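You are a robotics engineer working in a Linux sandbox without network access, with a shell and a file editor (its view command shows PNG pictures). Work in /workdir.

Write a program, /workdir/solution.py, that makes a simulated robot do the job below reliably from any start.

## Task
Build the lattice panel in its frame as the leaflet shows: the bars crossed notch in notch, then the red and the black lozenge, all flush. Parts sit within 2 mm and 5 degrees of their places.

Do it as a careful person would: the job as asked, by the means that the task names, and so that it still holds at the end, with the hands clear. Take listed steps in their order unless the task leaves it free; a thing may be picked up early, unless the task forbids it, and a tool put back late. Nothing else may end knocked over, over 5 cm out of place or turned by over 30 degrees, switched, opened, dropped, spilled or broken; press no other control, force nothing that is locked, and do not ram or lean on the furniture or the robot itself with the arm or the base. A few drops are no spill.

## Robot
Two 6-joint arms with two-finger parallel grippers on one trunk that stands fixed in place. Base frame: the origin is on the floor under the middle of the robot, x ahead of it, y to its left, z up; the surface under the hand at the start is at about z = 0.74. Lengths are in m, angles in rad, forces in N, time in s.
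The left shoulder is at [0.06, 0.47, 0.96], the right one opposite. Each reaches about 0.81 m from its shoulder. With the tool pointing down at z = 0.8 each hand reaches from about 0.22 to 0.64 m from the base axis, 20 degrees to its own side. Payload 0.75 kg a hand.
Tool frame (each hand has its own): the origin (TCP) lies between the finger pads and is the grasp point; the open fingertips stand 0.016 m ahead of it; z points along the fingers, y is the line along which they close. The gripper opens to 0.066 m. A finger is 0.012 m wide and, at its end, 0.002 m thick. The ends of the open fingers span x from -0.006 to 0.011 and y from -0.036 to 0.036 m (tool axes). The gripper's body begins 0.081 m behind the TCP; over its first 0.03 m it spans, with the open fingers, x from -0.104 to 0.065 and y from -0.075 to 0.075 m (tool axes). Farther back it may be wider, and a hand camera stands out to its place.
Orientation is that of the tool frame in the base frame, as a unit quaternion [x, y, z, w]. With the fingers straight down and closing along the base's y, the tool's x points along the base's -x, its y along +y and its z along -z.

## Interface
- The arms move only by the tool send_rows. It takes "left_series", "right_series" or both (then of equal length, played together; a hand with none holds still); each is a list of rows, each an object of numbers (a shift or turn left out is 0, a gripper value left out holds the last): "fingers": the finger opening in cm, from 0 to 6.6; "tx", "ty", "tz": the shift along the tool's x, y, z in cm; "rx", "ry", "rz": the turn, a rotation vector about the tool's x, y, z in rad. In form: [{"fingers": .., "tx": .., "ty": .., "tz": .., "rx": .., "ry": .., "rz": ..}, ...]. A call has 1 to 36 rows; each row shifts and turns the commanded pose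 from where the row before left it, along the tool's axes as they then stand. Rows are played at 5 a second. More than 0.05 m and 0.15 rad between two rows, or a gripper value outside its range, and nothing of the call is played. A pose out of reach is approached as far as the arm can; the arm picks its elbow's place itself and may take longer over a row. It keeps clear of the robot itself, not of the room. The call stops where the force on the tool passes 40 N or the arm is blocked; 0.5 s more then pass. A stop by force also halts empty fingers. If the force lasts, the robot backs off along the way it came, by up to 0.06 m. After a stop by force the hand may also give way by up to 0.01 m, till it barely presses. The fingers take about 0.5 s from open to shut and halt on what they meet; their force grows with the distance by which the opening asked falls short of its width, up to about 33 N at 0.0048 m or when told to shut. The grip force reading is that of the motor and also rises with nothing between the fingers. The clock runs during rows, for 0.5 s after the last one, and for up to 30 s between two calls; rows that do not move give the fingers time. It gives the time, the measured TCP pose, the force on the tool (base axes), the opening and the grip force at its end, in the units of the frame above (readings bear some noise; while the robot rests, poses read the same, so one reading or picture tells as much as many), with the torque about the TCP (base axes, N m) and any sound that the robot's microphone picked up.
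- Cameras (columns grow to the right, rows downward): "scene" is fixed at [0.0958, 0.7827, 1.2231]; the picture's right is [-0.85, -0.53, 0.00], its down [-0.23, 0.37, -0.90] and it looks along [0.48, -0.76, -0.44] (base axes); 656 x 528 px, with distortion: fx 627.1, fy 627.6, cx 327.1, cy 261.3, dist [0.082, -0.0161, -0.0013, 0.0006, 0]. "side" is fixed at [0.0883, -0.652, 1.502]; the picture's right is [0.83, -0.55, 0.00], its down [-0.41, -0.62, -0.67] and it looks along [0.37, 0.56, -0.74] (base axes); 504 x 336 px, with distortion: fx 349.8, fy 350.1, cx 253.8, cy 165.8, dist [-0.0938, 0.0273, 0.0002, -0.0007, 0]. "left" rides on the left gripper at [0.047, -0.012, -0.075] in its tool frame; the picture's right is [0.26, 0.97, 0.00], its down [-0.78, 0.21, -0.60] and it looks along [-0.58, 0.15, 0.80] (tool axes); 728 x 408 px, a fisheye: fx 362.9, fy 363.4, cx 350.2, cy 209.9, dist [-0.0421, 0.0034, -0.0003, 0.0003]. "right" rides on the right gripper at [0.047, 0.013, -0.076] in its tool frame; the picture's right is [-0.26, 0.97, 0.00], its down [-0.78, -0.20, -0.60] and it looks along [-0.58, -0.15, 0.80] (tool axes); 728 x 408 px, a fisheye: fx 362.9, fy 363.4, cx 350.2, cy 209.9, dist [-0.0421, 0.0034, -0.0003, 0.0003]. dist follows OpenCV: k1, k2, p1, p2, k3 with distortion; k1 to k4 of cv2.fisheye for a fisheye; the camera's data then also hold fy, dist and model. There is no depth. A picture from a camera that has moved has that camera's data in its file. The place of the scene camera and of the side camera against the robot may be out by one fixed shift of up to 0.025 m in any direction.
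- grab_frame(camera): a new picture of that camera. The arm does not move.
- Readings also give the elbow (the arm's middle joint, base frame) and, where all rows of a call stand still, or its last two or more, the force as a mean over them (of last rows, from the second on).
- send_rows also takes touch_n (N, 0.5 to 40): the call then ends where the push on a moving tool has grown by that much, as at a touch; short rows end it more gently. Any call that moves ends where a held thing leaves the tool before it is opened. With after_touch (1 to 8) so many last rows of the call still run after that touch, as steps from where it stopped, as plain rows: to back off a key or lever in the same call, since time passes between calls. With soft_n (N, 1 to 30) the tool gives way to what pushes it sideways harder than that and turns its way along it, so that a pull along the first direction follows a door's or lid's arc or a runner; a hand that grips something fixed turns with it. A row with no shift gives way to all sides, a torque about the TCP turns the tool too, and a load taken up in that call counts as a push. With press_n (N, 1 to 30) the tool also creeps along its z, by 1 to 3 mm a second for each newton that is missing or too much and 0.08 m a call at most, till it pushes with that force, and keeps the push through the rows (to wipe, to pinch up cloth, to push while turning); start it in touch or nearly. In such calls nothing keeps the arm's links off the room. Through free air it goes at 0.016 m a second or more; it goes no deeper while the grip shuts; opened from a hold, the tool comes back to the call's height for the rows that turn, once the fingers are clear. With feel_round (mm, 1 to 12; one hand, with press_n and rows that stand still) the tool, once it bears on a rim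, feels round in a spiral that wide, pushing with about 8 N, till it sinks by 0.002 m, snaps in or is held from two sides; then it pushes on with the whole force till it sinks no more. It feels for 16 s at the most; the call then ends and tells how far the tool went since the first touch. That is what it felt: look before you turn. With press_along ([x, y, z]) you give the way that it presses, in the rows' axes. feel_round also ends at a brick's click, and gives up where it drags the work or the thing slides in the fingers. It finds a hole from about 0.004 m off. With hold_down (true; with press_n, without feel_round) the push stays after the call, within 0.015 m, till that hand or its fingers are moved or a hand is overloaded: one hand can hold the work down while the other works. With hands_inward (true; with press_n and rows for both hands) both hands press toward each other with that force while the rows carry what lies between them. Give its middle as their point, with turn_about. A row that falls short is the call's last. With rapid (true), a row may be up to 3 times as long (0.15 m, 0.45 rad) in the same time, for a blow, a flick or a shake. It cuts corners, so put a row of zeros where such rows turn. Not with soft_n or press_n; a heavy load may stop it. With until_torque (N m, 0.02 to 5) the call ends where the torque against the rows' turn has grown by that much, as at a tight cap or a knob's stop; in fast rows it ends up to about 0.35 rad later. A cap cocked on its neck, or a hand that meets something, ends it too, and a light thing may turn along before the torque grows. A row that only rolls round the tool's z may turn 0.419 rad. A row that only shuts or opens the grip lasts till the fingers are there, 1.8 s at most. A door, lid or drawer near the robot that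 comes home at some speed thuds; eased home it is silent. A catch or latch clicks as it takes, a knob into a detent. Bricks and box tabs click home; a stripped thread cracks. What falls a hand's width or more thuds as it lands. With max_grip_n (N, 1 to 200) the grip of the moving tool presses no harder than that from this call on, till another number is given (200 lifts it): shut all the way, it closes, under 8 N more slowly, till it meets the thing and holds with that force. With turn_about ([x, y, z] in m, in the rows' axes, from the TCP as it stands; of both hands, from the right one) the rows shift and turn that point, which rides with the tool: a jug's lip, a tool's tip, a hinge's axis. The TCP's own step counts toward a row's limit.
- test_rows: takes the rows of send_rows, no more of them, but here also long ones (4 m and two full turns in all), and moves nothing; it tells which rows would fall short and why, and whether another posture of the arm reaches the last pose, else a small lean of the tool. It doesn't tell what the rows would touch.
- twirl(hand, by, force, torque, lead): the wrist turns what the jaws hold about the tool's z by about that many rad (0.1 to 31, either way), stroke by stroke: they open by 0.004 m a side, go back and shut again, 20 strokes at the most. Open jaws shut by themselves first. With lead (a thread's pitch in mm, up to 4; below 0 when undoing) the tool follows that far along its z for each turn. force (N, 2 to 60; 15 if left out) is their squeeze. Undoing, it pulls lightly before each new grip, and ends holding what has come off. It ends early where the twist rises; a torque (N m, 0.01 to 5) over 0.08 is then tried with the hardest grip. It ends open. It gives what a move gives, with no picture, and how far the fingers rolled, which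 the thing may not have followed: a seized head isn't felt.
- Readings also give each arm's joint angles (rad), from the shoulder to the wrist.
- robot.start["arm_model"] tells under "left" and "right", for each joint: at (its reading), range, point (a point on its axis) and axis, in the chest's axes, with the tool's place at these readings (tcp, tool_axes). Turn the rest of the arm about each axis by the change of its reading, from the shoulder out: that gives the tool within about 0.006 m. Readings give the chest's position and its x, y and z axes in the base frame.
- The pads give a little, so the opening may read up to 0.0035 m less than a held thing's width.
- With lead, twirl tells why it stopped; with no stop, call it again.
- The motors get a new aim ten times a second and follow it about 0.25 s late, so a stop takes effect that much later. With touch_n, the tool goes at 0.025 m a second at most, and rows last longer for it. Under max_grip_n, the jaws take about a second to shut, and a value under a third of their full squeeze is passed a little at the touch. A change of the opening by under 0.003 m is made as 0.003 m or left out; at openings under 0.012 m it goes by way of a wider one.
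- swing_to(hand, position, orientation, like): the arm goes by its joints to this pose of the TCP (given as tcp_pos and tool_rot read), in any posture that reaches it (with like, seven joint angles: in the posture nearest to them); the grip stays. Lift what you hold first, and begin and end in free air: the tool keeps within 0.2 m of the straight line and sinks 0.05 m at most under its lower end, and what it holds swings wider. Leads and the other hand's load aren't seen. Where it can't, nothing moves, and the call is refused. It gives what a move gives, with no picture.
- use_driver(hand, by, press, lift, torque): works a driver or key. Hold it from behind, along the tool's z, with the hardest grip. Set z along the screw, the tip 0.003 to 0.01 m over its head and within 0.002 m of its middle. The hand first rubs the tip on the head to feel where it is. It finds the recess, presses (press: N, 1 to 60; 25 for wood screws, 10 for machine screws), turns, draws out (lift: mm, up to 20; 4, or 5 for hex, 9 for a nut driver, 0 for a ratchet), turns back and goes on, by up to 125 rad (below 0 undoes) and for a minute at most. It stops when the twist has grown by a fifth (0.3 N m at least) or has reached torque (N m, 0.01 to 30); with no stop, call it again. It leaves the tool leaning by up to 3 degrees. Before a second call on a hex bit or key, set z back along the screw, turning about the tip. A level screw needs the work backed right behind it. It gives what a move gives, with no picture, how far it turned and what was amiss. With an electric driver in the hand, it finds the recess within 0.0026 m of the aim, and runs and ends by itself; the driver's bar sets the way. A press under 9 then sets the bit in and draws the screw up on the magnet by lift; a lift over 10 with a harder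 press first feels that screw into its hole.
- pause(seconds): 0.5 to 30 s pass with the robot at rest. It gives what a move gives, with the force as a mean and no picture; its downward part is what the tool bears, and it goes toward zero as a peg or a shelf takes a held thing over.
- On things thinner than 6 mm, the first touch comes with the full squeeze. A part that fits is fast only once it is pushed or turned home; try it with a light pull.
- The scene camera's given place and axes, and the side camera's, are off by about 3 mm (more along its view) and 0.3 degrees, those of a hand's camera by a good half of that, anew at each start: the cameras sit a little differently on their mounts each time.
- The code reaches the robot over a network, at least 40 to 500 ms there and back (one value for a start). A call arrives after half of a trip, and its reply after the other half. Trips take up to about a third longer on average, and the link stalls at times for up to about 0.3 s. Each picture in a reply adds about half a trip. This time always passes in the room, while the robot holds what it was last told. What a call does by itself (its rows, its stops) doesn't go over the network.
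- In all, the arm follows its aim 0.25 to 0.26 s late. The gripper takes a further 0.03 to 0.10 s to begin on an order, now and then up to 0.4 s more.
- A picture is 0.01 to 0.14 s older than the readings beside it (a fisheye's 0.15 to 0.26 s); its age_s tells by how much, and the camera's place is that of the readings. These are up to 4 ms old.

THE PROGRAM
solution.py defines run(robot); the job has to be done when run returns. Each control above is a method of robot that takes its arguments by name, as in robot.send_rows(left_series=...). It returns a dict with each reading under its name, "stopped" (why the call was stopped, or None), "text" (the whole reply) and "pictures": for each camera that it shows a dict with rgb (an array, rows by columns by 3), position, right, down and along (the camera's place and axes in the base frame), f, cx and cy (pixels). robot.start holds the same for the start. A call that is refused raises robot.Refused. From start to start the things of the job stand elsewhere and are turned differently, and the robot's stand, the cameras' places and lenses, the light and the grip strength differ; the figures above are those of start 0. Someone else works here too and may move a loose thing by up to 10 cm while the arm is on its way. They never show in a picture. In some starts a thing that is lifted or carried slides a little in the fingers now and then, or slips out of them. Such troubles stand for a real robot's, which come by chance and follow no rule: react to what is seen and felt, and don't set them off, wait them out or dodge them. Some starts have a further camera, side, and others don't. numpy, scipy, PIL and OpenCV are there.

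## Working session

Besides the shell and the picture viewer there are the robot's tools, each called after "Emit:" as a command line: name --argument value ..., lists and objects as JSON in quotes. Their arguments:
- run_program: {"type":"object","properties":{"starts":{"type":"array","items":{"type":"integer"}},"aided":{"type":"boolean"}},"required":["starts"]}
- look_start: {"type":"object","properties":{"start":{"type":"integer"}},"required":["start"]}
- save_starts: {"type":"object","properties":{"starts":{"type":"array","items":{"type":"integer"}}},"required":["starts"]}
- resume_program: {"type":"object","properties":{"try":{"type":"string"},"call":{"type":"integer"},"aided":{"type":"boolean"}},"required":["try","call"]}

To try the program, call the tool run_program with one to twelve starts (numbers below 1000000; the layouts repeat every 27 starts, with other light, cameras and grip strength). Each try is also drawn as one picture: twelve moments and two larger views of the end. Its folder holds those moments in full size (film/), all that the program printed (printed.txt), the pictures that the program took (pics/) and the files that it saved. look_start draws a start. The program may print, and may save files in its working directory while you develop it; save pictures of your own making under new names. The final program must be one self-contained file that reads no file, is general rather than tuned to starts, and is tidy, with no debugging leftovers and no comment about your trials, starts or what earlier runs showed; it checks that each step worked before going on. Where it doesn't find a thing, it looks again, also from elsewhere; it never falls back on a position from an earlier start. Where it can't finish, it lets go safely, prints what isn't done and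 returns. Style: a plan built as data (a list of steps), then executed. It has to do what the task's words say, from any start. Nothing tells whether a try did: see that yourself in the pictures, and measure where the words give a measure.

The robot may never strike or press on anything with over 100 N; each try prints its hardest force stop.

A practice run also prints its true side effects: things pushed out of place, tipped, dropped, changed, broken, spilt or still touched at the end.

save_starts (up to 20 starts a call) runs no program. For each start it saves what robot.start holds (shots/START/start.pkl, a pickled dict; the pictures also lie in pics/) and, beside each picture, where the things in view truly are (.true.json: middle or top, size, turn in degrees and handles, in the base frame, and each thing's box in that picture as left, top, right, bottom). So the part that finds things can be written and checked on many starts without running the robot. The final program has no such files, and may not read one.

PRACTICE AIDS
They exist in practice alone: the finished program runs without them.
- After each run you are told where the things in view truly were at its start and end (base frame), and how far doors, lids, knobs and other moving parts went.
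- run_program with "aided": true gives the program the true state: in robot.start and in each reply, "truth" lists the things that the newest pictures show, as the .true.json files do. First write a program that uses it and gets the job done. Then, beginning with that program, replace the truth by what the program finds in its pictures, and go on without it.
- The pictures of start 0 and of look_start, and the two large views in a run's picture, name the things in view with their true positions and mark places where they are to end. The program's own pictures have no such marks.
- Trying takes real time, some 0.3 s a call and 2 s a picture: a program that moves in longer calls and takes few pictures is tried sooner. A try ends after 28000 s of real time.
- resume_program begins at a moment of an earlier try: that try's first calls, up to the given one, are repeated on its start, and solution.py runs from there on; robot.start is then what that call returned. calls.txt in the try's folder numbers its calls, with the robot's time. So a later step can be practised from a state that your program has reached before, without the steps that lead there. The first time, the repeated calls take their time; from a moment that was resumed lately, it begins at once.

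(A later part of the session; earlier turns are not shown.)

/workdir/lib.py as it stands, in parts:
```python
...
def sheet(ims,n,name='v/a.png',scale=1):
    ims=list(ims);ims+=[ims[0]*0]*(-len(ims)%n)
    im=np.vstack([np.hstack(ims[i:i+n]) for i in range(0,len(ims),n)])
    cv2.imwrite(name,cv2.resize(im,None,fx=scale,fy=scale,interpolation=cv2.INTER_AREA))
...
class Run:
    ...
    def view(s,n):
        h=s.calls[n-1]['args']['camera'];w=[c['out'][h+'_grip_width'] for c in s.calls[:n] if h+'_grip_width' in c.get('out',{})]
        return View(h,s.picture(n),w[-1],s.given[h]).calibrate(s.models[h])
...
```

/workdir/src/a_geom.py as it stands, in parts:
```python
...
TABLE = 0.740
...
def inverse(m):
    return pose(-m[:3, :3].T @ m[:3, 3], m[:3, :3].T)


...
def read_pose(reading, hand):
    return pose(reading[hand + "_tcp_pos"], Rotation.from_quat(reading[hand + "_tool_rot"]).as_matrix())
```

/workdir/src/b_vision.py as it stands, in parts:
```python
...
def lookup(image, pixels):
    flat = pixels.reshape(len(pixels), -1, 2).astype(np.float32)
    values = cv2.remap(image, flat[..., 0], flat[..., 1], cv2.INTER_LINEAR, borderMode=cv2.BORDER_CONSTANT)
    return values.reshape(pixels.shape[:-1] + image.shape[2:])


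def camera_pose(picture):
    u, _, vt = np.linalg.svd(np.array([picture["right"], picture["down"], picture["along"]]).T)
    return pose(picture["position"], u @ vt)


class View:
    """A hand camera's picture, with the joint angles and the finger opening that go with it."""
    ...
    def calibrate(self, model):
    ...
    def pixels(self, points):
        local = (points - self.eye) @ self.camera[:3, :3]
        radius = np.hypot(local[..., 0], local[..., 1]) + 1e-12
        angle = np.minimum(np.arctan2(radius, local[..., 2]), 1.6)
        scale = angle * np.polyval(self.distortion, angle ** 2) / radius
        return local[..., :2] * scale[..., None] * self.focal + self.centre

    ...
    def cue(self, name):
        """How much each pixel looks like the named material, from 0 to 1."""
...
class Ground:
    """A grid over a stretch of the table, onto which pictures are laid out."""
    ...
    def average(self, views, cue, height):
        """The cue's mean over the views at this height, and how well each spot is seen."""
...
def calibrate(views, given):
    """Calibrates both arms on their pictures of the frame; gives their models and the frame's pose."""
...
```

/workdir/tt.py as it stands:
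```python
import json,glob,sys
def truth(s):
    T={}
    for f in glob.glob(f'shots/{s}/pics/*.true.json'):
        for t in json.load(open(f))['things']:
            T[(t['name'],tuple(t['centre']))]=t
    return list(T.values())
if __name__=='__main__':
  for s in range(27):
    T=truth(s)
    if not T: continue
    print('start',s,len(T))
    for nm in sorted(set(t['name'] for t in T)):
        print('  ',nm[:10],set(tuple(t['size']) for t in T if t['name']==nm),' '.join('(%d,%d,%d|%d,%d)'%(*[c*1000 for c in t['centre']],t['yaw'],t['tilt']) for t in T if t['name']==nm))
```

```bash
cd /workdir && cat src/c_arm.py src/d_survey.py lib.py dev/wrap.py
```

```text
# ---------------------------------------------------------------- moving the arms

JOINT_RANGE = np.array([[-3.03, -1.7, 0.38, -3.0, 0.1, -3.03], [3.03, 1.222, 3.05, 3.0, 2.18, 3.03]])
JOINT_MARGIN = np.array([0.05, 0.035, 0.05, 0.1, 0.04, 0.11])
REACH, FULL_REACH = 0.5945, 0.6025
OPEN = 66 * MM


def reachable(hand, tool):
    if norm(wrist_of(hand, tool)) > REACH:
        return False
    q = joints(hand, tool)
    return bool(np.all((q > JOINT_RANGE[0] + JOINT_MARGIN) & (q < JOINT_RANGE[1] - JOINT_MARGIN)))


def within_reach(hand, tool, reach=REACH):
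    """The pose itself, or the nearest one towards the shoulder that the wrist gets to."""
    w = wrist_of(hand, tool)
    level_reach = np.sqrt(reach ** 2 - w[2] ** 2)
    return pose(np.r_[w[:2] * min(0, level_reach / norm(w[:2]) - 1), 0]) @ tool


def between(a, b, count):
    step = gap(b, a)
    return [nudged(a, step * k / count) for k in range(1, count + 1)]


def as_row(a, b):
    step = inverse(a) @ b
    return dict(zip(("tx", "ty", "tz", "rx", "ry", "rz"), np.r_[step[:3, 3] * 100, rotvec(step[:3, :3])].tolist()))


class Arm:
    """One arm. Its joints sag and stick, so every command leads the wanted angle by that much."""

    def __init__(self, robot, hand):
        self.robot, self.hand = robot, hand
        self.take(robot.start)
        self.aim = read_pose(robot.start, hand)
        self.given_mount = inverse(self.aim) @ camera_pose(robot.start["pictures"][hand])
        self.model = ArmModel(hand, self.given_mount)
        self.lead_error = np.zeros((2, 6))
        self.held = None

    def take(self, reading):
        self.q = joints(self.hand, read_pose(reading, self.hand))
        self.opening = reading[self.hand + "_grip_width"]
        self.stopped = reading["stopped"]

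    @property
    def tool(self):
        return self.model.tool(self.q)

    def look(self):
        picture = self.robot.grab_frame(camera=self.hand)["pictures"][self.hand]
        view = View(self.hand, picture, self.opening, self.given_mount).calibrate(self.model)
        self.q = view.q
        return view

    def leads(self, q):
        """The command's lead on each joint while its angle falls, and while it rises."""
        upper, fore = np.sin(q[1] + ELBOW_BEND), np.sin(q[1] + q[2])
        middle = np.array([0, -1 - 17 * upper - 9 * fore, -6.5, 0, 0, 0])
        half = np.array([2.4, 11.5 + 7.5 * upper - 3 * fore, 6, 2.2, 3.5, 2.5])
        return np.array([middle - half, middle + half]) * 1e-3 + self.lead_error

    def jump(self, target):
        """Swings by the joints to a pose, which also sets the commanded pose anew."""
        q = self.model.joints(target)
        self.aim = forward(self.hand, q + self.leads(q).mean(0))
        self.take(self.robot.swing_to(hand=self.hand, position=self.aim[:3, 3].tolist(),
                                      orientation=Rotation.from_matrix(self.aim[:3, :3]).as_quat().tolist()))

    def follow(self, path, fingers=None, free=False):
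        """Runs through true tool poses, one a row. In free air, it learns the leads from where it ends."""
        first = q = self.q
        lead = joints(self.hand, self.aim) - q
        rows = []
        for target in path:
            wanted = self.model.joints(within_reach(self.hand, target, FULL_REACH)).clip(*JOINT_RANGE)
            lead = np.clip(lead + 12 * (wanted - q), *self.leads(wanted))
            before, q = q, wanted
            aim = forward(self.hand, q + lead)
            step = gap(aim, self.aim)
            for stage in between(self.aim, aim, 1 + int(max(norm(step[:3]) / 0.048, norm(step[3:]) / 0.145))):
                rows.append(as_row(self.aim, stage))
                self.aim = stage
        self.send(rows + [{}], fingers)
        if free and not self.stopped:
            for j in np.flatnonzero((np.abs(self.q - first) > 3e-3) & (np.abs(q - before) > 1e-4) & (np.abs(q - self.q) < 0.015)):
                edge = int(q[j] > before[j])
                self.lead_error[edge, j] += 0.12 * (lead[j] + q[j] - self.q[j] - self.leads(q)[edge, j])
        note("follow", hand=self.hand, first=first, before=before, wanted=q, lead=lead, got=self.q, edges=self.leads(q), free=free, n=len(rows), target=path[-1], tool=self.tool)  # dbg

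    def send(self, rows, fingers=None):
        if fingers is not None:
            rows[0]["fingers"] = fingers * 100
        for k in range(0, len(rows), 36):
            self.take(self.robot.send_rows(**{self.hand + "_series": rows[k:k + 36]}))
            if self.stopped:
                print("STOPPED", self.stopped)  # dbg
                self.aim = forward(self.hand, self.q)
                break

    def set_fingers(self, opening):
        self.send([{}], opening)

    def glide(self, target, step=8 * MM, fingers=None):
        """A short straight move that slows down towards its end."""
        start = self.tool
        change = gap(target, start)
        count = 1 + int(1.5 * max(norm(change[:3]), norm(change[3:]) * 0.12) / step)
        self.follow([nudged(start, change * np.sin(np.pi / 2 * k / count)) for k in range(1, count + 1)], fingers, True)

    def route(self, start, target):
        """Poses from start to target: the wrist on a straight line, the hand turning as its joints allow."""
        qa, qb = self.model.joints(start), self.model.joints(target)
        span = max(norm(target[:3, 3] - start[:3, 3]) / 0.042, np.abs(qb - qa).max() / 0.14, norm(gap(target, start)[3:]) / 0.13)
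        count = 2 + int(span * 1.15)
        pace = np.minimum(np.minimum(np.arange(count) + 0.7, np.arange(count)[::-1] + 0.3), 2)
        path = []
        for t in np.cumsum(pace) / pace.sum():
            rotation = self.model.tool(qa + (qb - qa) * t)[:3, :3]
            path.append(within_reach(self.hand, pose(start[:3, 3] + (target[:3, 3] - start[:3, 3]) * t, rotation)))
        return path[:-1] + [target]

    def travel(self, target, height=0.0, fingers=None):
        """Goes up to the height, across, and down to the target."""
        start = self.tool
        up, over = (within_reach(self.hand, raised(m, max(0.0, height - m[2, 3]))) for m in (start, target))
        path = [m for a, b in ((start, up), (up, over), (over, target)) if norm(gap(a, b)) > 2 * MM for m in self.route(a, b)]
        self.follow(path[:-1] + [target], fingers, True)


# ---------------------------------------------------------------- surveying the table

SIDE = {"left": 1, "right": -1}
TABLE_VIEWS = [(0.28, 0.40, 1.06, 0, -5), (0.43, 0.42, 1.06, 0, 0), (0.56, 0.40, 1.04, 0, 15),
               (0.50, 0.14, 1.05, 0, 10), (0.40, 0.10, 1.06, 0, 0), (0.27, 0.12, 1.06, 0, -5)]
FRAME_VIEWS = [(-0.14, 0.02, 0.94, 45, 0), (-0.10, 0.03, 0.97, 0, 15), (-0.10, 0.10, 0.93, -45, 0), (-0.05, 0.16, 0.97, -90, 0)]


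def resting_pose(hand):
    return hand_pose((0.25, 0.42 * SIDE[hand], 1.06))


def take_views(arm, spots, origin=(0, 0)):
    views, side = [], SIDE[arm.hand]
    for x, y, z, yaw, lean in spots:
        arm.travel(within_reach(arm.hand, hand_pose((origin[0] + x, origin[1] + y * side, z), yaw * side * DEG, lean * DEG)), fingers=OPEN)
        views.append(arm.look())
    return views

import glob,pickle,time,json,sys,os
for _f in sorted(glob.glob('/workdir/src/[a-y]_*.py')): exec(compile(open(_f).read(),_f,'exec'))
from tt import truth
np.set_printoptions(precision=2,suppress=True,linewidth=170)
def oldviews(path): return [View(l['h'],l['pic'],l['r']) for l in pickle.load(open(path,'rb')) if 'pic' in l]
def big(v,z=2): return cv2.resize(v.rgb[...,::-1],None,fx=z,fy=z,interpolation=cv2.INTER_CUBIC)
def dots(im,uv,col,z=2,r=8):
    for u in uv:
        if abs(u).max()<2000: cv2.circle(im,(int((u[0]+.5)*z*8-4),int((u[1]+.5)*z*8-4)),r,col,-1,cv2.LINE_AA,3)
    return im
def show(v,items,z=2,im=None,scen=()):
    im=big(v,z) if im is None else im
    for sh,pl in items:
        P,t,o,rim,seen=visible_edges(v,sh,pl,[s for s in list(items)+list(scen) if s[1] is not pl])
        if len(P)==0: continue
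        f,n,good=find_edges(v,sh.cue,P,t,o,rim,2);uv=v.pixels(P);ok=good&(abs(((f-uv)*n).sum(1))<1.2)
        dots(im,uv[ok&rim],(0,255,0),z);dots(im,uv[ok&~rim],(255,255,0),z);dots(im,uv[~ok&rim],(0,0,255),z);dots(im,uv[~ok&~rim],(255,0,255),z,5)
    return im
def sheet(ims,n,name='v/a.png',scale=1):
    ims=list(ims);ims+=[ims[0]*0]*(-len(ims)%n)
    im=np.vstack([np.hstack(ims[i:i+n]) for i in range(0,len(ims),n)])
    cv2.imwrite(name,cv2.resize(im,None,fx=scale,fy=scale,interpolation=cv2.INTER_AREA))
def note(*a,**k): pass
class Run:
    def __init__(s,pat,base=None):
        s.dir=sorted(glob.glob(f'/workdir/runs/{pat}'))[-1];d=pickle.load(open(s.dir+'/log.pkl','rb'));s.__dict__.update(d)
        if base: b=Run(base);s.given,s.models=b.given,b.models
        else:
            s.given={h:inverse(read_pose(s.start,h))@camera_pose(s.pics[h]) for h in HANDS}
            c=[n for n in s.notes if n['tag']=='cal'];s.models={h:ArmModel(**c[-1]['models'][h]) if c else ArmModel(h,s.given[h]) for h in HANDS}
        s.shots=[i+1 for i,c in enumerate(s.calls) if c['name']=='grab_frame']
        s.files=sorted([f for f in glob.glob(s.dir+'/pics/*.png') if '/000_' not in f],key=lambda f:int(os.path.basename(f).split('_')[0]))
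        if base: s.files=s.files[-len(s.shots):]
    def picture(s,n):
        c=s.calls[n-1];h=c['args']['camera'];return dict(c['pics'][h],rgb=cv2.imread(s.files[s.shots.index(n)])[...,::-1].copy())
    def view(s,n):
        h=s.calls[n-1]['args']['camera'];w=[c['out'][h+'_grip_width'] for c in s.calls[:n] if h+'_grip_width' in c.get('out',{})]
        return View(h,s.picture(n),w[-1],s.given[h]).calibrate(s.models[h])
    def drawn(s,n,z=1):
        im=show(s.view(n),[(SHAPES[k['shape']],k['pose']) for k in s.notes if k['call']==n and 'shape' in k],z)
        cv2.putText(im,str(n),(5,20),0,.7,(0,255,255),2);return im

NOTES=[];CALLS=[]
def note(tag,**k): NOTES.append(dict(tag=tag,call=len(CALLS),**k))
class Recorder:
    def __init__(s,robot): s.r=robot;s.start=robot.start;s.Refused=robot.Refused
    def __getattr__(s,name):
        def f(**k):
            try: out=getattr(s.r,name)(**k)
            except s.Refused as e:
                CALLS.append(dict(name=name,args=k,refused=str(e)));raise
            CALLS.append(dict(name=name,args=k,out={a:b for a,b in out.items() if a not in('pictures','truth')},pics={c:{a:b for a,b in p.items() if a!='rgb'} for c,p in (out.get('pictures') or {}).items()}))
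            if len(CALLS)%100==0: dump(s)
            return out
        return f
def dump(s):
    import pickle
    pickle.dump(dict(start={a:b for a,b in s.start.items() if a!='pictures'},pics={c:{a:b for a,b in p.items() if a!='rgb'} for c,p in s.start['pictures'].items()},calls=CALLS,notes=NOTES),open('log.pkl','wb'))
_run=run
def run(robot):
    import time,traceback;t=time.time();r=Recorder(robot)
    try: _run(r)
    except Exception: print(traceback.format_exc()[-900:])
    dump(r);print('real %.0f cpu %.0f calls %d'%(time.time()-t,time.process_time(),len(CALLS)))
```

```bash
cd /workdir && cat dev/x1.py dev/x3.py dev/mkres.py tt.py dev/b5.py dev/b6.py dev/plot.py; ls runs shots v; nproc; free -g
```

```text
TIP=np.array([3.4,0,15.5])*MM
def grip_pose(offset,height,lean): return hand_pose((offset,0,height),0,lean)@pose(-TIP)
def survey(robot):
    arms={h:Arm(robot,h) for h in HANDS};V=[]
    for h in ('right','left'): arms[h].jump(resting_pose(h))
    for h in HANDS:
        a=arms[h];own=take_views(a,TABLE_VIEWS);a.model.cast=colour_cast(own);V+=[v.calibrate(a.model) for v in own]
        V+=take_views(a,FRAME_VIEWS,find_frame(V)[1][:2,3]);a.travel(resting_pose(h))
    M,F,S=calibrate(V,{h:arms[h].model for h in HANDS})
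    for h in HANDS: arms[h].model=M[h]
    note('cal',models={h:vars(M[h]) for h in M},frame=F)
    print('cal',len(S),np.round(F[:2,3]*1e3),round(yaw_of(F)/DEG,1))
    return arms,F,V
def lying(p): return spread(p,(6,6,1.5),(.3,.3,3))
def mm(g): return ' '.join('%.1f'%x for x in np.r_[g[:3]*1e3,g[3:]/DEG])
def run(robot):
    arms,F,V=survey(robot);a=arms['left'];B=SHAPES['bar'];FS=SHAPES['frame']
    bars=[p for s,p in Ground(.2,.9,-.1,.7).matches(V,B,.764,np.arange(-90,90,2)*DEG,6)];bars.sort(key=lambda p:p[1,3])
    del V
    ups=[p for p in bars[:3]];downs=bars[3:]
    slots=[(-PITCH,0,-90),(0,0,-90),(PITCH,0,-90),(0,PITCH,0),(0,0,0),(0,-PITCH,0)];done=[]
    for k,(p,(sx,sy,syaw)) in enumerate(zip(bars,slots)):
        p=level(*p[:2,3],.756,yaw_of(p));S=level(sx,sy,-.010,syaw*DEG);flip=spin(X,np.pi*(k>2))
        for lean in (0,8,15,22,30):
            G=grip_pose(-.029,.002,lean*DEG)
            if reachable('left',F@S@pose(-X*.0-Z*.005)@G) and reachable('left',p@G): break
        a.travel(p@pose((-.058,0,.08))@grip_pose(-.029,0,0),.84,OPEN);v=a.look()
        f=fit(v,B,p@flip,lying(p));p=f.pose@flip;note('bar',pose=f.pose,shape='bar')
        a.travel(raised(p@G,.02),fingers=.024);a.glide(raised(p@G,.012));v=a.look()
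        f2=fit(v,B,f.pose,spread(p,(.5,1.5,.7),(.2,.2,.3)));note('bar',pose=f2.pose,shape='bar')
        p=f2.pose@flip;a.glide(p@G,4*MM);H=inverse(a.tool)@p;a.set_fingers(0)
        print(k,'lean',lean,'look %.2f %.2f'%(f.support,f2.support),mm(gap(f2.pose,f.pose)),'w',a.opening)
        H=inverse(G)@pose((G@H)[:3,3]*(1,0,1))@flip
        a.glide(raised(a.tool,.03));a.look()
        a.travel(raised(F@S@flip@inverse(H),.10),.86)
        scen=lambda:[(B,F@d) for d in done]
        for h in (.10,.05,.026):
            a.glide(raised(F@S@flip@inverse(H),h),15*MM);v=a.look()
            fh=fit(v,B,v.tool@H,spread(v.tool@H,(.3,.5,.3),(1,.3,.6)),radii=(6,3,2));H=inverse(v.tool)@fh.pose;note('held',pose=fh.pose,shape='bar')
            ff=fit(v,FS,F,camera_spread(v,F,1.5 if h>.09 else .4,.2 if h>.09 else .1),scen()+[(B,fh.pose)]);note('frame',pose=ff.pose,shape='frame')
            print('   h',h,'%.2f %.2f'%(fh.support,ff.support),'dF',mm(gap(ff.pose,F)),'H',mm(gap(G@H@flip,np.eye(4))));F=ff.pose
        rel=lambda:mm(gap(inverse(F@S)@a.tool@H@flip,np.eye(4)))
        at=lambda x,y,z,pitch=0,yaw=0:F@S@pose(np.array([x,y,z])*MM,turn(np.array([0,pitch,yaw])*DEG))@flip@inverse(H)
        for i in range(2): a.glide(at(0,0,23),3*MM);print('   hover',rel())
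        a.follow([at(0,0,z) for z in np.linspace(22,12,6)]);print('   down',rel());a.look()
        for i in range(3):
            if (inverse(F@S)@a.tool@H)[2,3]<.016: break
            a.follow([at(1.0*np.sin(t*.7+i),2*np.sin(t*1.0),10-4*i,0,.6*np.sin(t*.45)) for t in range(14)]+[at(0,0,10-4*i)]);print('   wiggle',rel())
        a.follow([at(0,0,z) for z in np.linspace(10,-15,8)]);print('   press',rel());a.look()
        a.glide(a.tool);a.set_fingers(.02);a.glide(raised(a.tool,.04));a.glide(raised(a.tool,.05),.02,OPEN);v=a.look()
        done.append(S@flip);ff=fit(v,FS,F,camera_spread(v,F,1,.2)+spread(F,(5,5,.01),(.01,.01,2)),scen());print('   after',mm(gap(ff.pose,F)));F=ff.pose;note('frame',pose=F,shape='frame')
    a.travel(resting_pose('left'))
TIP=np.array([3.4,0,15.5])*MM
def grip_pose(offset,height,lean): return hand_pose((offset,0,height),0,lean)@pose(-TIP)
def lying(p): return spread(p,(6,6,1.5),(.3,.3,3))
def run(robot):
    arms,F=resumed(robot);a=arms['left'];B=SHAPES['bar'];FS=SHAPES['frame'];R=SHAPES['red'];rng=np.random.default_rng(0)
    done=[level(x,y,-.01,yaw*DEG)@spin(X,np.pi*(yaw==0)) for x,y,yaw in [(-PITCH,0,-90),(0,0,-90),(PITCH,0,-90),(0,PITCH,0),(0,0,0),(0,-PITCH,0)]]
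    scen=lambda:[(B,F@d) for d in done]
    p=level(.297,.043,.7495,-115*DEG);G=grip_pose(-.0034,.001,0)
    a.travel(p@pose((-.015,0,.06))@G,.86,OPEN);v=a.look()
    p0=Ground.around(p,.08).matches([v],R,.752,yaw_of(p)+np.arange(-20,21,4)*DEG,1)[0][1];p=level(*p0[:2,3],.7495,yaw_of(p0))
    f=fit(v,R,p,lying(p));p=f.pose;note('slat',pose=p,shape='red')
    a.travel(raised(p@G,.016),fingers=.024);v=a.look();f=fit(v,R,p,spread(p,(.7,.7,.7),(.2,.2,.5)));p=f.pose;note('slat',pose=p,shape='red')
    a.glide(p@G,5*MM);H=inverse(a.tool)@p;a.set_fingers(0);H=inverse(G)@pose((G@H)[:3,3]*(1,0,1))
    S=level(.029,.029,-.0105,-45*DEG)
    a.travel(raised(F@S@inverse(H),.06),.85)
    at=lambda x,y,z,pitch=0,yaw=0:F@S@pose(np.array([x,y,z])*MM,turn(np.array([0,pitch,yaw])*DEG))@inverse(H)
    rel=lambda:gap(inverse(F@S)@a.tool@H,np.eye(4))*np.r_[1e3,1e3,1e3,np.ones(3)/DEG]
    for k in range(24):
        v=a.look()
        fh=fit(v,R,v.tool@H,spread(v.tool@H,(1,.5,.5),(1,1,.6)),radii=(8,3,2));H=inverse(v.tool)@fh.pose;note('held',pose=fh.pose,shape='red',H=G@H)
        ff=fit(v,FS,F,camera_spread(v,F,.7,.1)+spread(F,(2,2,.01),(.01,.01,1)),scen()+[(R,fh.pose)]);note('frame',pose=ff.pose,shape='frame');dF=gap(ff.pose,F);F=ff.pose
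        x,y=rng.normal(size=2)*.6;log=[]
        a.glide(at(x,y,23),4*MM);log.append(rel())
        a.follow([at(x,y,z) for z in (20,17,14,12)]);log.append(rel())
        for i in range(3):
            if log[-1][2]<17: break
            a.follow([at(x+r*np.cos(t),y+r*np.sin(t),12-2*i) for t,r in zip(np.arange(12)*1.05+i,np.r_[np.linspace(1,2.2,6),np.linspace(2.2,0,6)])]);log.append(rel())
        note('trial',log=log,dF=dF,H=G@H,sup=(fh.support,ff.support))
        if k<2:a.look()
        a.glide(raised(a.tool,.016),8*MM)
from lib import *
R=Run(sys.argv[1]);n=int(sys.argv[2]);F=[k['pose'] for k in R.notes if k['tag']=='frame' and k['call']<=n]
F=F[-1] if F else [k['frame'] for k in R.notes if k['tag']=='cal'][-1]
L=lambda a:'np.array(%s)'%np.round(a,7).tolist()
print('def resumed(robot):\n    arms={}')
for h in HANDS:
    m=R.models[h]
    print(f"    a=arms['{h}']=Arm.__new__(Arm);a.robot=robot;a.hand='{h}';a.take(robot.start);a.given_mount={L(R.given[h])};a.model=ArmModel('{h}',{L(m.mount)},{L(m.offsets)},{L(m.cast)});a.lead_error=np.zeros((2,6));a.held=None;a.jump(a.tool)")
print(f"    return arms,{L(F)}")
import json,glob,sys
def truth(s):
    T={}
    for f in glob.glob(f'shots/{s}/pics/*.true.json'):
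        for t in json.load(open(f))['things']:
            T[(t['name'],tuple(t['centre']))]=t
    return list(T.values())
if __name__=='__main__':
  for s in range(27):
    T=truth(s)
    if not T: continue
    print('start',s,len(T))
    for nm in sorted(set(t['name'] for t in T)):
        print('  ',nm[:10],set(tuple(t['size']) for t in T if t['name']==nm),' '.join('(%d,%d,%d|%d,%d)'%(*[c*1000 for c in t['centre']],t['yaw'],t['tilt']) for t in T if t['name']==nm))
from lib import *
rows=[]
for n,f in enumerate(sorted(glob.glob('runs/00[567]*/log.pkl'))):
    L=pickle.load(open(f,'rb'))
    for i in range(1,len(L)):
        l,p=L[i],L[i-1];h=l.get('h')
        if 'pic' in l or l['tag']=='swing' or h not in HANDS: continue
        r=L[i+1]['r'] if i+1<len(L) and 'pic' in L[i+1] else l['r']
        A,B=p['cmd'][h],l['cmd'][h];g=gap(B,A)
        qb=joints(h,B);d=qb-joints(h,nudged(B,-g*.3));q=joints(h,read_pose(r,h))
        if norm(wrist_of(h,B))>.598: continue
        e=UPPER_ARM*np.sin(q[1]+ELBOW_BEND);fo=FOREARM*np.sin(q[1]+q[2]);R=forward(h,q)[:3,:3];tr=R[:2,2]@[np.cos(q[0]),np.sin(q[0])]*.1
        rows.append(np.r_[n,h=='left',wrap(qb-q)*1e3,d*1e3,e,fo,tr,R[2,2],q])
D=np.array(rows);print(len(D))
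for j in range(6):
    ok=abs(D[:,8+j])>30;s=np.sign(D[ok,8+j]);q=D[ok,18:]
    g=[]
    for qq in q:
        a=np.eye(6)[j]*1e-4;f=lambda q:(forward('left',q)@[0,0,-.1,1])[2];g.append((f(qq+a)-f(qq))/1e-4)
    g=np.array(g);A=np.c_[np.ones(ok.sum()),s,g,s*abs(g)]
    if j==1: A=np.c_[A,D[ok,14]]
    y=D[ok,2+j];c=np.linalg.lstsq(A,y,rcond=1e-4)[0];r=y-A@c
    print(j,ok.sum(),c,'rms %.1f'%r.std(),'per run half-width',np.array([(y*s)[D[ok,0]==n].mean()-((A[:,[0,2]]@c[[0,2]]+(A[:,4]*c[4] if j==1 else 0))*s)[D[ok,0]==n].mean() for n in range(8)]))
from lib import *
def jac(h,q):
    M=forward(h,q);return np.array([gap(forward(h,q+1e-5*e),M) for e in np.eye(6)]).T/1e-5
rows=[]
for n,f in enumerate(sorted(glob.glob('runs/00[567]*/log.pkl'))):
    L=pickle.load(open(f,'rb'))
    for i in range(3,len(L)):
        l=L[i];h=l.get('h')
        if h not in HANDS or l['tag']=='swing' or ('pic' not in l and n>0): continue
        r=l['r'];B=l['cmd'][h]
        if norm(wrist_of(h,B))>.598: continue
        q=joints(h,read_pose(r,h));w=np.r_[r[h+'_wrist_force'],r[h+'_torque']];J=jac(h,q)
        R=forward(h,q)
        rows.append(np.r_[n,wrap(joints(h,B)-q),J.T@w,(J[2]+np.cross(J[3:].T,-.1*R[:3,2])[:,2]),np.sin(q[1]+ELBOW_BEND),np.cross(J[3:].T,R[:3,0])[:,2]])
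D=np.array(rows);print(len(D))
for j in range(6):
    A=np.c_[D[:,7+j],D[:,13+j],D[:,20+j],np.ones(len(D))]
    if j==1:A=np.c_[A,D[:,19]]
    y=D[:,1+j]*1e3;c=np.linalg.lstsq(A,y,rcond=1e-4)[0];r=y-A@c
    print(j,c,'kp %.1f'%(1e3/c[0]),'rms %.1f of %.1f'%(r.std(),y.std()),'tau pct',np.percentile(D[:,7+j],[3,25,50,75,97]),'run means',np.array([r[D[:,0]==n].mean() for n in range(8)]))
import numpy as np,cv2
def plot(series,fn,W=620,H=300,cols=3):
    tiles=[]
    for title,curves in series:
        im=np.full((H,W,3),255,np.uint8)
        xs=np.concatenate([np.asarray(c[0],float) for c in curves]);ys=np.concatenate([np.asarray(c[1],float) for c in curves])
        x0,x1,y0,y1=xs.min(),xs.max()+1e-9,ys.min(),ys.max()+1e-9
        f=lambda x,y:(int(50+(x-x0)/(x1-x0)*(W-60)),int(H-20-(y-y0)/(y1-y0)*(H-45)))
        for t in np.linspace(y0,y1,6):
            cv2.line(im,f(x0,t),f(x1,t),(225,225,225));cv2.putText(im,'%.3g'%t,(0,f(x0,t)[1]+4),0,0.4,(0,0,0))
        for t in np.linspace(x0,x1,6): cv2.putText(im,'%.3g'%t,(f(t,y0)[0]-15,H-5),0,0.4,(0,0,0))
        for c,col in zip(curves,[(255,0,0),(0,0,255),(0,150,0),(0,0,0),(200,0,200),(0,160,200)]*3):
            P=[f(x,y) for x,y in zip(c[0],c[1])]
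            if len(c)<3: cv2.polylines(im,[np.array(P)],False,col,1,cv2.LINE_AA)
            for p in P: cv2.circle(im,p,2,col,-1)
        cv2.putText(im,title,(55,15),0,0.5,(0,0,0));tiles.append(im)
    while len(tiles)%cols: tiles.append(tiles[0]*0+255)
    cv2.imwrite(fn,np.vstack([np.hstack(tiles[i:i+cols]) for i in range(0,len(tiles),cols)]))
runs:
003_start14
004_start0
005_start0
006_start0
007_start1
007_start14
007_start19
007_start22
007_start26
007_start8
009_start20
009_start22
009_start3
010_start11
010_start6
011_start22

shots:
0
1
10
11
12
123
13
14
15
151
16
17
18
180
19
2
20
21
22
23
24
25
26
3
33
4
5
6
65
7
8
9
94

v:
X0.pkl
a.png
b.png
cal0.pkl
cal1.pkl
cal14.pkl
cal19.pkl
cal22.pkl
cal26.pkl
cal8.pkl
s19_0.png
s19_1.png
2
               total        used        free      shared  buff/cache   available
Mem:               3           0           3           0           0           3
Swap:              0           0           0
```

View /workdir/start0/pics/000_scene.png

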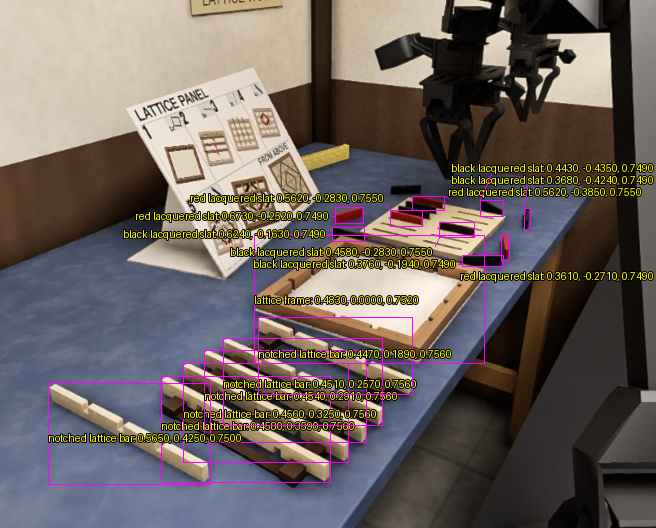

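View /workdir/start0/pics/000_side.png

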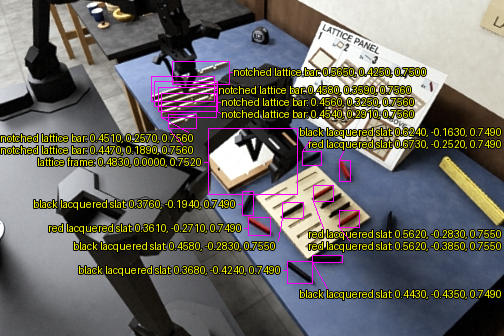

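```bash
cd /workdir && python3 tt.py | cut -c1-330; python3 - <<'E'
import json
d=json.load(open('shots/0/pics/000_side.true.json'));print(d.keys());print(d['things'][0]); print({k:v for k,v in d.items() if k!='things'})
E
```

```text
start 0 16
   black lacq {(0.069, 0.007, 0.019)} (368,-424,749|-74,0) (458,-283,755|0,0) (376,-194,749|34,0) (443,-435,749|145,0) (624,-163,749|180,0)
   lattice fr {(0.264, 0.264, 0.024)} (483,0,752|-88,0)
   notched la {(0.239, 0.008, 0.02)} (458,359,756|-4,180) (456,325,756|-4,180) (454,291,756|-4,180) (451,257,756|-4,0) (565,425,750|179,0) (447,189,756|-4,0)
   red lacque {(0.069, 0.007, 0.019)} (361,-271,749|-69,0) (673,-252,749|-112,0) (562,-283,755|0,0) (562,-385,755|0,0)
start 1 16
   black lacq {(0.069, 0.007, 0.019)} (697,-146,749|63,0) (493,-362,749|124,0) (418,-185,749|7,0) (418,-276,749|-103,0) (401,-67,749|85,0)
   lattice fr {(0.264, 0.264, 0.024)} (601,100,752|-82,0)
   notched la {(0.239, 0.008, 0.02)} (547,488,756|-3,180) (546,454,756|-3,180) (544,420,756|-3,180) (542,386,756|-3,0) (541,352,756|-3,0) (539,318,756|-3,0)
   red lacque {(0.069, 0.007, 0.019)} (396,161,749|-109,0) (508,-251,755|0,0) (644,-403,749|-46,0) (612,-285,755|0,0)
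start 2 16
   black lacq {(0.069, 0.007, 0.019)} (408,-265,755|0,0) (294,-417,749|132,0) (425,-534,749|117,0) (689,-351,749|144,0) (626,-281,749|-144,0)
   lattice fr {(0.264, 0.264, 0.024)} (526,-38,752|-87,0)
   notched la {(0.239, 0.008, 0.02)} (460,315,756|0,180) (460,281,756|0,180) (460,247,756|0,180) (534,437,750|-39,0) (460,179,756|0,0) (460,145,756|0,0)
   red lacque {(0.069, 0.007, 0.019)} (313,-513,749|-23,0) (585,-203,749|-3,0) (512,-333,755|0,0) (337,-185,749|-154,0)
start 3 16
   black lacq {(0.069, 0.007, 0.019)} (523,-384,749|-45,0) (308,-157,749|-71,0) (573,-64,749|172,0) (408,-285,755|0,0) (512,-115,755|0,0)
   lattice fr {(0.264, 0.264, 0.024)} (491,94,752|-89,0)
   notched la {(0.239, 0.008, 0.02)} (434,455,756|2,180) (435,421,756|2,180) (436,387,756|2,180) (437,353,756|2,0) (438,319,756|2,0) (439,285,756|2,0)
   red lacque {(0.069, 0.007, 0.019)} (300,-276,749|84,0) (637,-317,749|178,0) (512,-183,755|0,0) (707,-211,749|-48,0)
start 4 16
   black lacq {(0.069, 0.007, 0.019)} (414,-474,749|-51,0) (408,-283,755|0,0) (408,-317,755|0,0) (642,-464,749|43,0) (657,-277,749|79,0)
   lattice fr {(0.264, 0.264, 0.024)} (475,-10,752|-90,0)
   notched la {(0.239, 0.008, 0.02)} (414,379,756|4,180) (416,345,756|4,180) (418,311,756|4,180) (470,465,750|-16,0) (423,244,756|4,0) (425,210,756|4,0)
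   red lacque {(0.069, 0.007, 0.019)} (369,-179,749|-13,0) (408,-351,755|0,0) (624,-196,749|162,0) (602,-298,749|-136,0)
start 5 16
   black lacq {(0.069, 0.007, 0.019)} (408,-65,755|0,0) (600,-53,749|140,0) (311,-41,749|-90,0) (441,-373,749|125,0) (474,-12,749|-178,0)
   lattice fr {(0.264, 0.264, 0.024)} (489,153,752|-94,0)
   notched la {(0.239, 0.008, 0.02)} (460,534,756|21,180) (473,502,756|21,180) (485,471,756|21,180) (497,439,756|21,0) (509,407,756|21,0) (521,375,756|21,0)
   red lacque {(0.069, 0.007, 0.019)} (573,-200,749|91,0) (319,-217,749|31,0) (338,-301,749|133,0) (515,-339,749|-169,0)
start 7 16
   black lacq {(0.069, 0.007, 0.019)} (473,-485,749|127,0) (291,-136,749|-60,0) (303,-251,749|25,0) (377,-455,749|140,0) (617,-400,749|-44,0)
   lattice fr {(0.264, 0.264, 0.024)} (487,7,752|-90,0)
   notched la {(0.239, 0.008, 0.02)} (415,366,756|-10,180) (409,332,756|-10,180) (404,299,756|-10,180) (398,265,756|-10,0) (392,232,756|-10,0) (387,198,756|-10,0)
   red lacque {(0.069, 0.007, 0.019)} (301,-354,749|106,0) (656,-175,749|-89,0) (512,-283,755|0,0) (512,-385,755|0,0)
start 8 16
   black lacq {(0.069, 0.007, 0.019)} (316,-291,749|-51,0) (408,-233,755|0,0) (457,-474,749|-151,0) (311,-430,749|128,0) (614,-202,749|-153,0)
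   lattice fr {(0.264, 0.264, 0.024)} (534,41,752|-92,0)
   notched la {(0.239, 0.008, 0.02)} (434,410,756|4,180) (437,376,756|4,180) (439,342,756|4,180) (411,525,750|172,0) (336,67,750|74,0) (445,240,756|4,0)
   red lacque {(0.069, 0.007, 0.019)} (655,-272,749|-106,0) (408,-301,755|0,0) (592,-386,749|-173,0) (512,-335,755|0,0)
start 9 16
   black lacq {(0.069, 0.007, 0.019)} (408,-65,755|0,0) (385,-318,749|10,0) (582,-213,749|-114,0) (454,-329,749|-91,0) (352,-274,749|178,0)
   lattice fr {(0.264, 0.264, 0.024)} (500,140,752|-80,0)
   notched la {(0.239, 0.008, 0.02)} (512,543,756|-13,180) (504,510,756|-13,180) (497,477,756|-13,180) (489,444,756|-13,0) (482,411,756|-13,0) (474,378,756|-13,0)
   red lacque {(0.069, 0.007, 0.019)} (592,-110,749|-45,0) (311,-186,749|-58,0) (512,-133,755|0,0) (675,-209,749|32,0)
start 10 16
   black lacq {(0.069, 0.007, 0.019)} (408,-115,755|0,0) (408,-183,755|0,0) (352,-63,749|-9,0) (379,-354,749|165,0) (579,-90,749|157,0)
   lattice fr {(0.264, 0.264, 0.024)} (465,107,752|95,0)
   notched la {(0.239, 0.008, 0.02)} (465,506,756|18,180) (476,474,756|18,180) (486,441,756|18,180) (497,409,756|18,0) (508,377,756|18,0) (518,344,756|18,0)
   red lacque {(0.069, 0.007, 0.019)} (468,-64,749|169,0) (306,-199,749|55,0) (512,-183,755|0,0) (669,-204,749|-143,0)
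start 12 16
   black lacq {(0.069, 0.007, 0.019)} (424,-426,749|-125,0) (738,-313,749|-31,0) (595,-263,749|-94,0) (408,-335,755|0,0) (300,-59,749|-104,0)
   lattice fr {(0.264, 0.264, 0.024)} (517,66,752|-90,0)
   notched la {(0.239, 0.008, 0.02)} (488,417,756|-4,180) (485,383,756|-4,180) (483,350,756|-4,180) (480,316,756|-4,0) (478,282,756|-4,0) (543,513,750|175,0)
   red lacque {(0.069, 0.007, 0.019)} (626,-118,749|178,0) (366,-365,749|-6,0) (496,-474,749|-58,0) (512,-335,755|0,0)
start 14 16
   black lacq {(0.069, 0.007, 0.019)} (520,-482,749|-109,0) (292,-373,749|-53,0) (592,-198,743|-113,90) (422,-470,749|-44,0) (660,-277,749|46,0)
   lattice fr {(0.264, 0.264, 0.024)} (498,-7,752|-94,0)
   notched la {(0.239, 0.008, 0.02)} (491,379,756|9,180) (496,346,756|9,180) (502,312,756|9,180) (507,278,756|9,0) (512,245,756|9,0) (518,211,756|9,0)
   red lacque {(0.069, 0.007, 0.019)} (408,-249,755|0,0) (417,-171,749|-179,0) (674,-191,749|-159,0) (355,-467,749|-55,0)
start 17 16
   black lacq {(0.069, 0.007, 0.019)} (288,64,749|-106,0) (314,-216,749|143,0) (408,-267,755|0,0) (623,-340,749|-120,0) (426,-118,749|-10,0)
   lattice fr {(0.264, 0.264, 0.024)} (518,60,752|-93,0)
   notched la {(0.239, 0.008, 0.02)} (460,415,756|0,180) (460,381,756|0,180) (460,347,756|0,180) (460,313,756|0,0) (460,279,756|0,0) (466,489,750|-176,0)
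   red lacque {(0.069, 0.007, 0.019)} (467,-426,749|-38,0) (408,-301,755|0,0) (604,-139,749|-54,0) (608,-250,749|109,0)
start 19 16
   black lacq {(0.069, 0.007, 0.019)} (486,-120,743|179,90) (355,-288,749|-151,0) (741,-348,749|146,0) (360,-376,749|-111,0) (562,-165,755|0,0)
   lattice fr {(0.264, 0.264, 0.024)} (497,47,752|5,0)
   notched la {(0.239, 0.008, 0.02)} (495,421,756|1,180) (495,387,756|1,180) (496,353,756|1,180) (532,522,750|-154,0) (497,285,756|1,0) (498,251,756|1,0)
   red lacque {(0.069, 0.007, 0.019)} (341,-218,749|58,0) (697,-189,749|13,0) (562,-233,755|0,0) (472,-441,749|122,0)
start 20 16
   black lacq {(0.069, 0.007, 0.019)} (307,-177,749|-109,0) (528,-352,749|-27,0) (308,-17,749|-76,0) (625,-90,749|66,0) (512,-115,755|0,0)
   lattice fr {(0.264, 0.264, 0.024)} (472,95,752|-91,0)
   notched la {(0.239, 0.008, 0.02)} (509,489,756|-20,180) (498,457,756|-20,180) (486,425,756|-20,180) (475,393,756|-20,0) (463,361,756|-20,0) (451,329,756|-20,0)
   red lacque {(0.069, 0.007, 0.019)} (408,-149,755|0,0) (491,-70,743|170,90) (667,-199,749|-104,0) (286,-297,749|-67,0)
start 21 16
   black lacq {(0.069, 0.007, 0.019)} (490,-171,743|-171,90) (653,-247,749|75,0) (327,-315,749|-113,0) (320,-389,749|-160,0) (322,-146,749|-103,0)
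   lattice fr {(0.264, 0.264, 0.024)} (503,-1,752|-97,0)
   notched la {(0.239, 0.008, 0.02)} (515,402,756|16,180) (525,369,756|16,180) (534,337,756|16,180) (544,304,756|16,0) (553,271,756|16,0) (563,239,756|16,0)
   red lacque {(0.069, 0.007, 0.019)} (407,-182,749|178,0) (667,-430,749|142,0) (545,-485,749|23,0) (618,-363,749|151,0)
start 22 16
   black lacq {(0.069, 0.007, 0.019)} (421,0,749|169,0) (318,-287,749|2,0) (629,-322,749|56,0) (443,-274,743|179,90) (639,-183,749|111,0)
   lattice fr {(0.264, 0.264, 0.024)} (468,164,752|-90,0)
   notched la {(0.239, 0.008, 0.02)} (562,527,756|-3,180) (560,493,756|-3,180) (558,459,756|-3,180) (556,425,756|-3,0) (554,391,756|-3,0) (552,357,756|-3,0)
   red lacque {(0.069, 0.007, 0.019)} (620,-69,749|-115,0) (370,-329,749|20,0) (294,43,749|65,0) (316,-140,749|-16,0)
start 23 16
   black lacq {(0.069, 0.007, 0.019)} (633,-447,749|-168,0) (300,-330,749|-53,0) (351,-529,749|-179,0) (522,-501,749|-23,0) (705,-395,749|15,0)
   lattice fr {(0.264, 0.264, 0.024)} (494,-64,752|92,0)
   notched la {(0.239, 0.008, 0.02)} (478,299,756|-10,180) (472,266,756|-10,180) (467,232,756|-10,180) (461,199,756|-10,0) (455,165,756|-10,0) (528,451,750|-9,0)
   red lacque {(0.069, 0.007, 0.019)} (408,-299,755|0,0) (408,-401,755|0,0) (568,-230,749|172,0) (682,-501,749|-149,0)
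start 24 16
   black lacq {(0.069, 0.007, 0.019)} (458,-265,755|0,0) (537,-230,749|-177,0) (375,-362,749|47,0) (421,-551,749|36,0) (657,-396,749|141,0)
   lattice fr {(0.264, 0.264, 0.024)} (538,-30,752|-90,0)
   notched la {(0.239, 0.008, 0.02)} (562,337,756|9,180) (568,303,756|9,180) (574,270,756|9,180) (579,236,756|9,0) (585,203,756|9,0) (590,169,756|9,0)
   red lacque {(0.069, 0.007, 0.019)} (358,-140,749|24,0) (669,-254,749|12,0) (606,-516,749|115,0) (661,-302,749|-4,0)
start 25 16
   black lacq {(0.069, 0.007, 0.019)} (408,-115,755|0,0) (393,-72,749|-158,0) (290,38,749|-77,0) (597,-346,749|-99,0) (300,-161,749|-35,0)
   lattice fr {(0.264, 0.264, 0.024)} (483,106,752|-92,0)
   notched la {(0.239, 0.008, 0.02)} (538,491,756|-28,180) (522,461,756|-28,180) (506,430,756|-28,180) (491,400,756|-28,0) (475,370,756|-28,0) (459,340,756|-28,0)
   red lacque {(0.069, 0.007, 0.019)} (627,-85,749|-168,0) (408,-251,755|0,0) (393,-404,749|-173,0) (512,-285,755|0,0)
start 26 16
   black lacq {(0.069, 0.007, 0.019)} (508,-265,755|0,0) (510,-502,749|-24,0) (388,-334,749|-103,0) (508,-435,755|0,0) (781,-397,749|40,0)
   lattice fr {(0.264, 0.264, 0.024)} (545,-43,752|-88,0)
   notched la {(0.239, 0.008, 0.02)} (614,335,756|-1,180) (614,301,756|-1,180) (613,267,756|-1,180) (649,439,750|3,0) (612,199,756|-1,0) (611,165,756|-1,0)
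   red lacque {(0.069, 0.007, 0.019)} (518,-553,749|-18,0) (422,-225,749|27,0) (733,-285,749|69,0) (410,-436,749|-50,0)
dict_keys(['time_s', 'things'])
{'name': 'lattice frame', 'centre': [0.483, 0.0, 0.752], 'size': [0.264, 0.264, 0.024], 'yaw': -88.0, 'tilt': 0, 'foot_top_z': [0.74, 0.764], 'box': [208, 128, 297, 194]}
{'time_s': 0.0}
```

```bash
cd /workdir && cat dev/b3.py dev/b4.py dev/e4.py; ls -la v runs/007_start1 runs/009_start22 | head -60
```

```text
from lib import *
# colours of materials per camera
for s in (1,8,14,19,22,26):
    V=oldviews(f'runs/007_start{s}/log.pkl');M,F=pickle.load(open(f'v/cal{s}.pkl','rb'))
    for h in HANDS:
        acc={}
        for v in V:
            if v.hand!=h: continue
            v.calibrate(M[h]);l,rg,gb=v.colours();C=np.dstack([np.exp(l)-8,rg,gb]).astype(np.float32)
            t=np.linspace(-.11,.11,12)
            pts={'top':carry(F,np.vstack([np.c_[t,t*0+.126,t*0]@turn(Z*k*np.pi/2) for k in range(4)])),'paper':carry(F,np.c_[t*.7,t*.7,t*0-.02])}
            for T in truth(s):
                if 'frame' in T['name']: continue
                k=T['name'].split()[0];P=level(*T['centre'][:2],T['foot_top_z'][1],T['yaw']*DEG)
                pts[k]=np.vstack([pts.get(k,np.zeros((0,3))),carry(P,[(x,0,0) for x in((-.02,0,.02) if k!='notched' else(-.09,-.03,.03,.09))])])
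            for k,P in pts.items():
                uv=v.pixels(P);ok=(lookup(v.clear,uv)>.5)&(norm(P-v.eye)<.45);acc.setdefault(k,[]).append(lookup(C,uv)[ok])
            m=(v.cue('table')>.5)&(v.clear>0);acc.setdefault('table',[]).append(C[m][::50])
        print(s,h[0],' '.join('%s %d,%.2f,%.2f'%(k[:3],*np.median(np.vstack(a),0)) for k,a in acc.items() if len(np.vstack(a))))
from lib import *
ims=[]
for s in map(int,sys.argv[1:]):
    V=oldviews(f'runs/007_start{s}/log.pkl');M,F=pickle.load(open(f'v/cal{s}.pkl','rb'))
    for v in V: v.calibrate(M[v.hand])
    G=Ground(.2,.9,-.7,.7);t=time.time()
    A={k:G.average(V,k,z) for k,z in(('red',.752),('black',.752),('bar',.764),('table',.74))}
    im=np.dstack([A['table'][0]*.5+A['bar'][0]*.5,A['black'][0]*.8+A['bar'][0]*.4,A['red'][0]+A['bar'][0]*.4])*A['red'][1][...,None]
    ims.append((im[::-1,::-1].clip(0,1)*255).astype(np.uint8))
    T=truth(s)
    for k,z,n in(('red',.752,6),('black',.752,11),('bar',.764,8)):
        R=G.matches(V,SHAPES[k],z,np.arange(0,180,2 if k=='bar' else 6)*DEG,n);o=[]
        for sc,p in R:
            d=min([norm(p[:2,3]-t['centre'][:2]) for t in T if k in t['name']]+[1]);o.append('%.2f'%sc+('/%.0f'%(d*1e3) if d<.03 else '(%d,%d)'%tuple(p[:2,3]*1e3)))
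        print(s,k,*o)
    print('t',time.time()-t)
sheet(ims,2,scale=1.3)
S=[(.27,.12,1.06,0,-5),(.40,.10,1.06,0,0),(.50,.14,1.05,0,10),(.56,.40,1.04,0,15),(.43,.42,1.06,0,0),(.28,.40,1.06,0,-5),(.45,.30,1.0,-90,0),(.47,.04,.90,-45,25),(.40,.06,.93,45,0)]
def run(robot):
    g=Rig(robot);t=time.time()
    for h,sg in (('right',-1),('left',1)):
        g.swing(h,tool([0.25,0.42*sg,1.06],0,0))
    for h,sg in (('left',1),('right',-1)):
        for x,y,z,yaw,lean in S:
            g.go(h,tool([x,y*sg,z],yaw*sg,lean),still=1,step=.045);g.pic(h)
        g.go(h,tool([0.25,0.42*sg,1.06],0,0),step=.045)
    print('real',round(time.time()-t))
    g.save()
runs/007_start1:
total 16996
drwxr-xr-x  4 agent agent     4096 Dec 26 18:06 .
drwxr-xr-x 18 agent agent     4096 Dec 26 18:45 ..
-rw-r--r--  1 agent agent      799 Jan  1  1970 calls.txt
drwxr-xr-x  2 agent agent     4096 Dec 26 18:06 film
-rw-r--r--  1 agent agent  1220195 Jan  1  1970 film.png
-rw-r--r--  1 agent agent 16150568 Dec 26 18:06 log.pkl
drwxr-xr-x  2 agent agent     4096 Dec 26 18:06 pics
-rw-r--r--  1 agent agent        8 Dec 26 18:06 printed.txt
-rw-r--r--  1 agent agent     3367 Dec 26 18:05 solution.py

runs/009_start22:
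total 1844
drwxr-xr-x  4 agent agent    4096 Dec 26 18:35 .
drwxr-xr-x 18 agent agent    4096 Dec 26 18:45 ..
-rw-r--r--  1 agent agent    4446 Jan  1  1970 calls.txt
drwxr-xr-x  2 agent agent    4096 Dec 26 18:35 film
-rw-r--r--  1 agent agent 1340910 Jan  1  1970 film.png
-rw-r--r--  1 agent agent  476052 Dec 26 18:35 log.pkl
drwxr-xr-x  2 agent agent    4096 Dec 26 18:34 pics
-rw-r--r--  1 agent agent    2908 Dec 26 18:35 printed.txt
-rw-r--r--  1 agent agent   35828 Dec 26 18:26 solution.py

v:
total 7836
drwxr-xr-x 2 agent agent    4096 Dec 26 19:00 .
drwxr-xr-x 9 agent agent    4096 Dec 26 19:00 ..
-rw-r--r-- 1 agent agent     457 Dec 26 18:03 X0.pkl
-rw-r--r-- 1 agent agent  619668 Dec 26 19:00 a.png
-rw-r--r-- 1 agent agent 1691453 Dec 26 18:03 b.png
-rw-r--r-- 1 agent agent   95154 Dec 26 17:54 cal0.pkl
-rw-r--r-- 1 agent agent    1012 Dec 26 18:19 cal1.pkl
-rw-r--r-- 1 agent agent    1012 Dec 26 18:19 cal14.pkl
-rw-r--r-- 1 agent agent    1012 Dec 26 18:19 cal19.pkl
-rw-r--r-- 1 agent agent    1012 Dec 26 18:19 cal22.pkl
-rw-r--r-- 1 agent agent    1012 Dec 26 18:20 cal26.pkl
-rw-r--r-- 1 agent agent    1012 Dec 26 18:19 cal8.pkl
-rw-r--r-- 1 agent agent 2757758 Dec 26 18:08 s19_0.png
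-rw-r--r-- 1 agent agent 2811792 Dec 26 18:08 s19_1.png
```

```bash
cd /workdir && cat >> lib.py <<'E'
def surveyed(s):
    "views, models, frame of a recorded survey"
    if os.path.exists(f'/workdir/runs/007_start{s}') and not glob.glob(f'/workdir/runs/0[1-9][2-9]_start{s}'):
        L=[l for l in pickle.load(open(f'/workdir/runs/007_start{s}/log.pkl','rb')) if 'pic' in l]
        M,F=pickle.load(open(f'/workdir/v/cal{s}.pkl','rb'))
        V=[View(l['h'],l['pic'],.066,inverse(read_pose(l['r'],l['h']))@camera_pose(l['pic'])) for l in L]
        return [v.calibrate(M[v.hand]) for v in V],M,F
    R=Run(f'*_start{s}');c=[n for n in R.notes if n['tag']=='cal'][0]
    return [R.view(n) for n in R.shots if n<=c['call']],R.models,c['frame']
E
cat > dev/d1.py <<'E'
from lib import *
ims=[]
for s in map(int,sys.argv[1:]):
    V,M,F=surveyed(s)
    G=Ground(.16,.96,-.72,.76)
    P=np.dstack([G.points,np.full(G.points.shape[:2],TABLE)])
    mx=0;cnt=0;sm=0
    for v in V:
        at=v.pixels(P);c=lookup(v.clear,at)>.99;t=lookup(v.cue('table'),at)*c
        mx=np.maximum(mx,t);cnt=cnt+c;sm=sm+t
    mean,known=G.average(V,'table',TABLE)
    im=np.dstack([mx,mean*known,(cnt==0)*.5+mean*known*.5])
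    im=(im[::-1,::-1].clip(0,1)*255).astype(np.uint8).copy();cv2.putText(im,str(s),(5,20),0,.7,(0,255,255),2);ims.append(im)
sheet(ims,2,scale=1.1)
E
./r dev/d1.py 1 8 14 19 26 3 20 6
```

```text
Traceback (most recent call last):
  File "/workdir/dev/d1.py", line 4, in <module>
    V,M,F=surveyed(s)
          ~~~~~~~~^^^
  File "/workdir/lib.py", line 49, in surveyed
    R=Run(f'*_start{s}');c=[n for n in R.notes if n['tag']=='cal'][0]
                           ~~~~~~~~~~~~~~~~~~~~~~~~~~~~~~~~~~~~~~~^^^
IndexError: list index out of range
```

View /workdir/v/a.png

```text
The path /workdir/v/a.png does not exist. Please provide a valid path.
```

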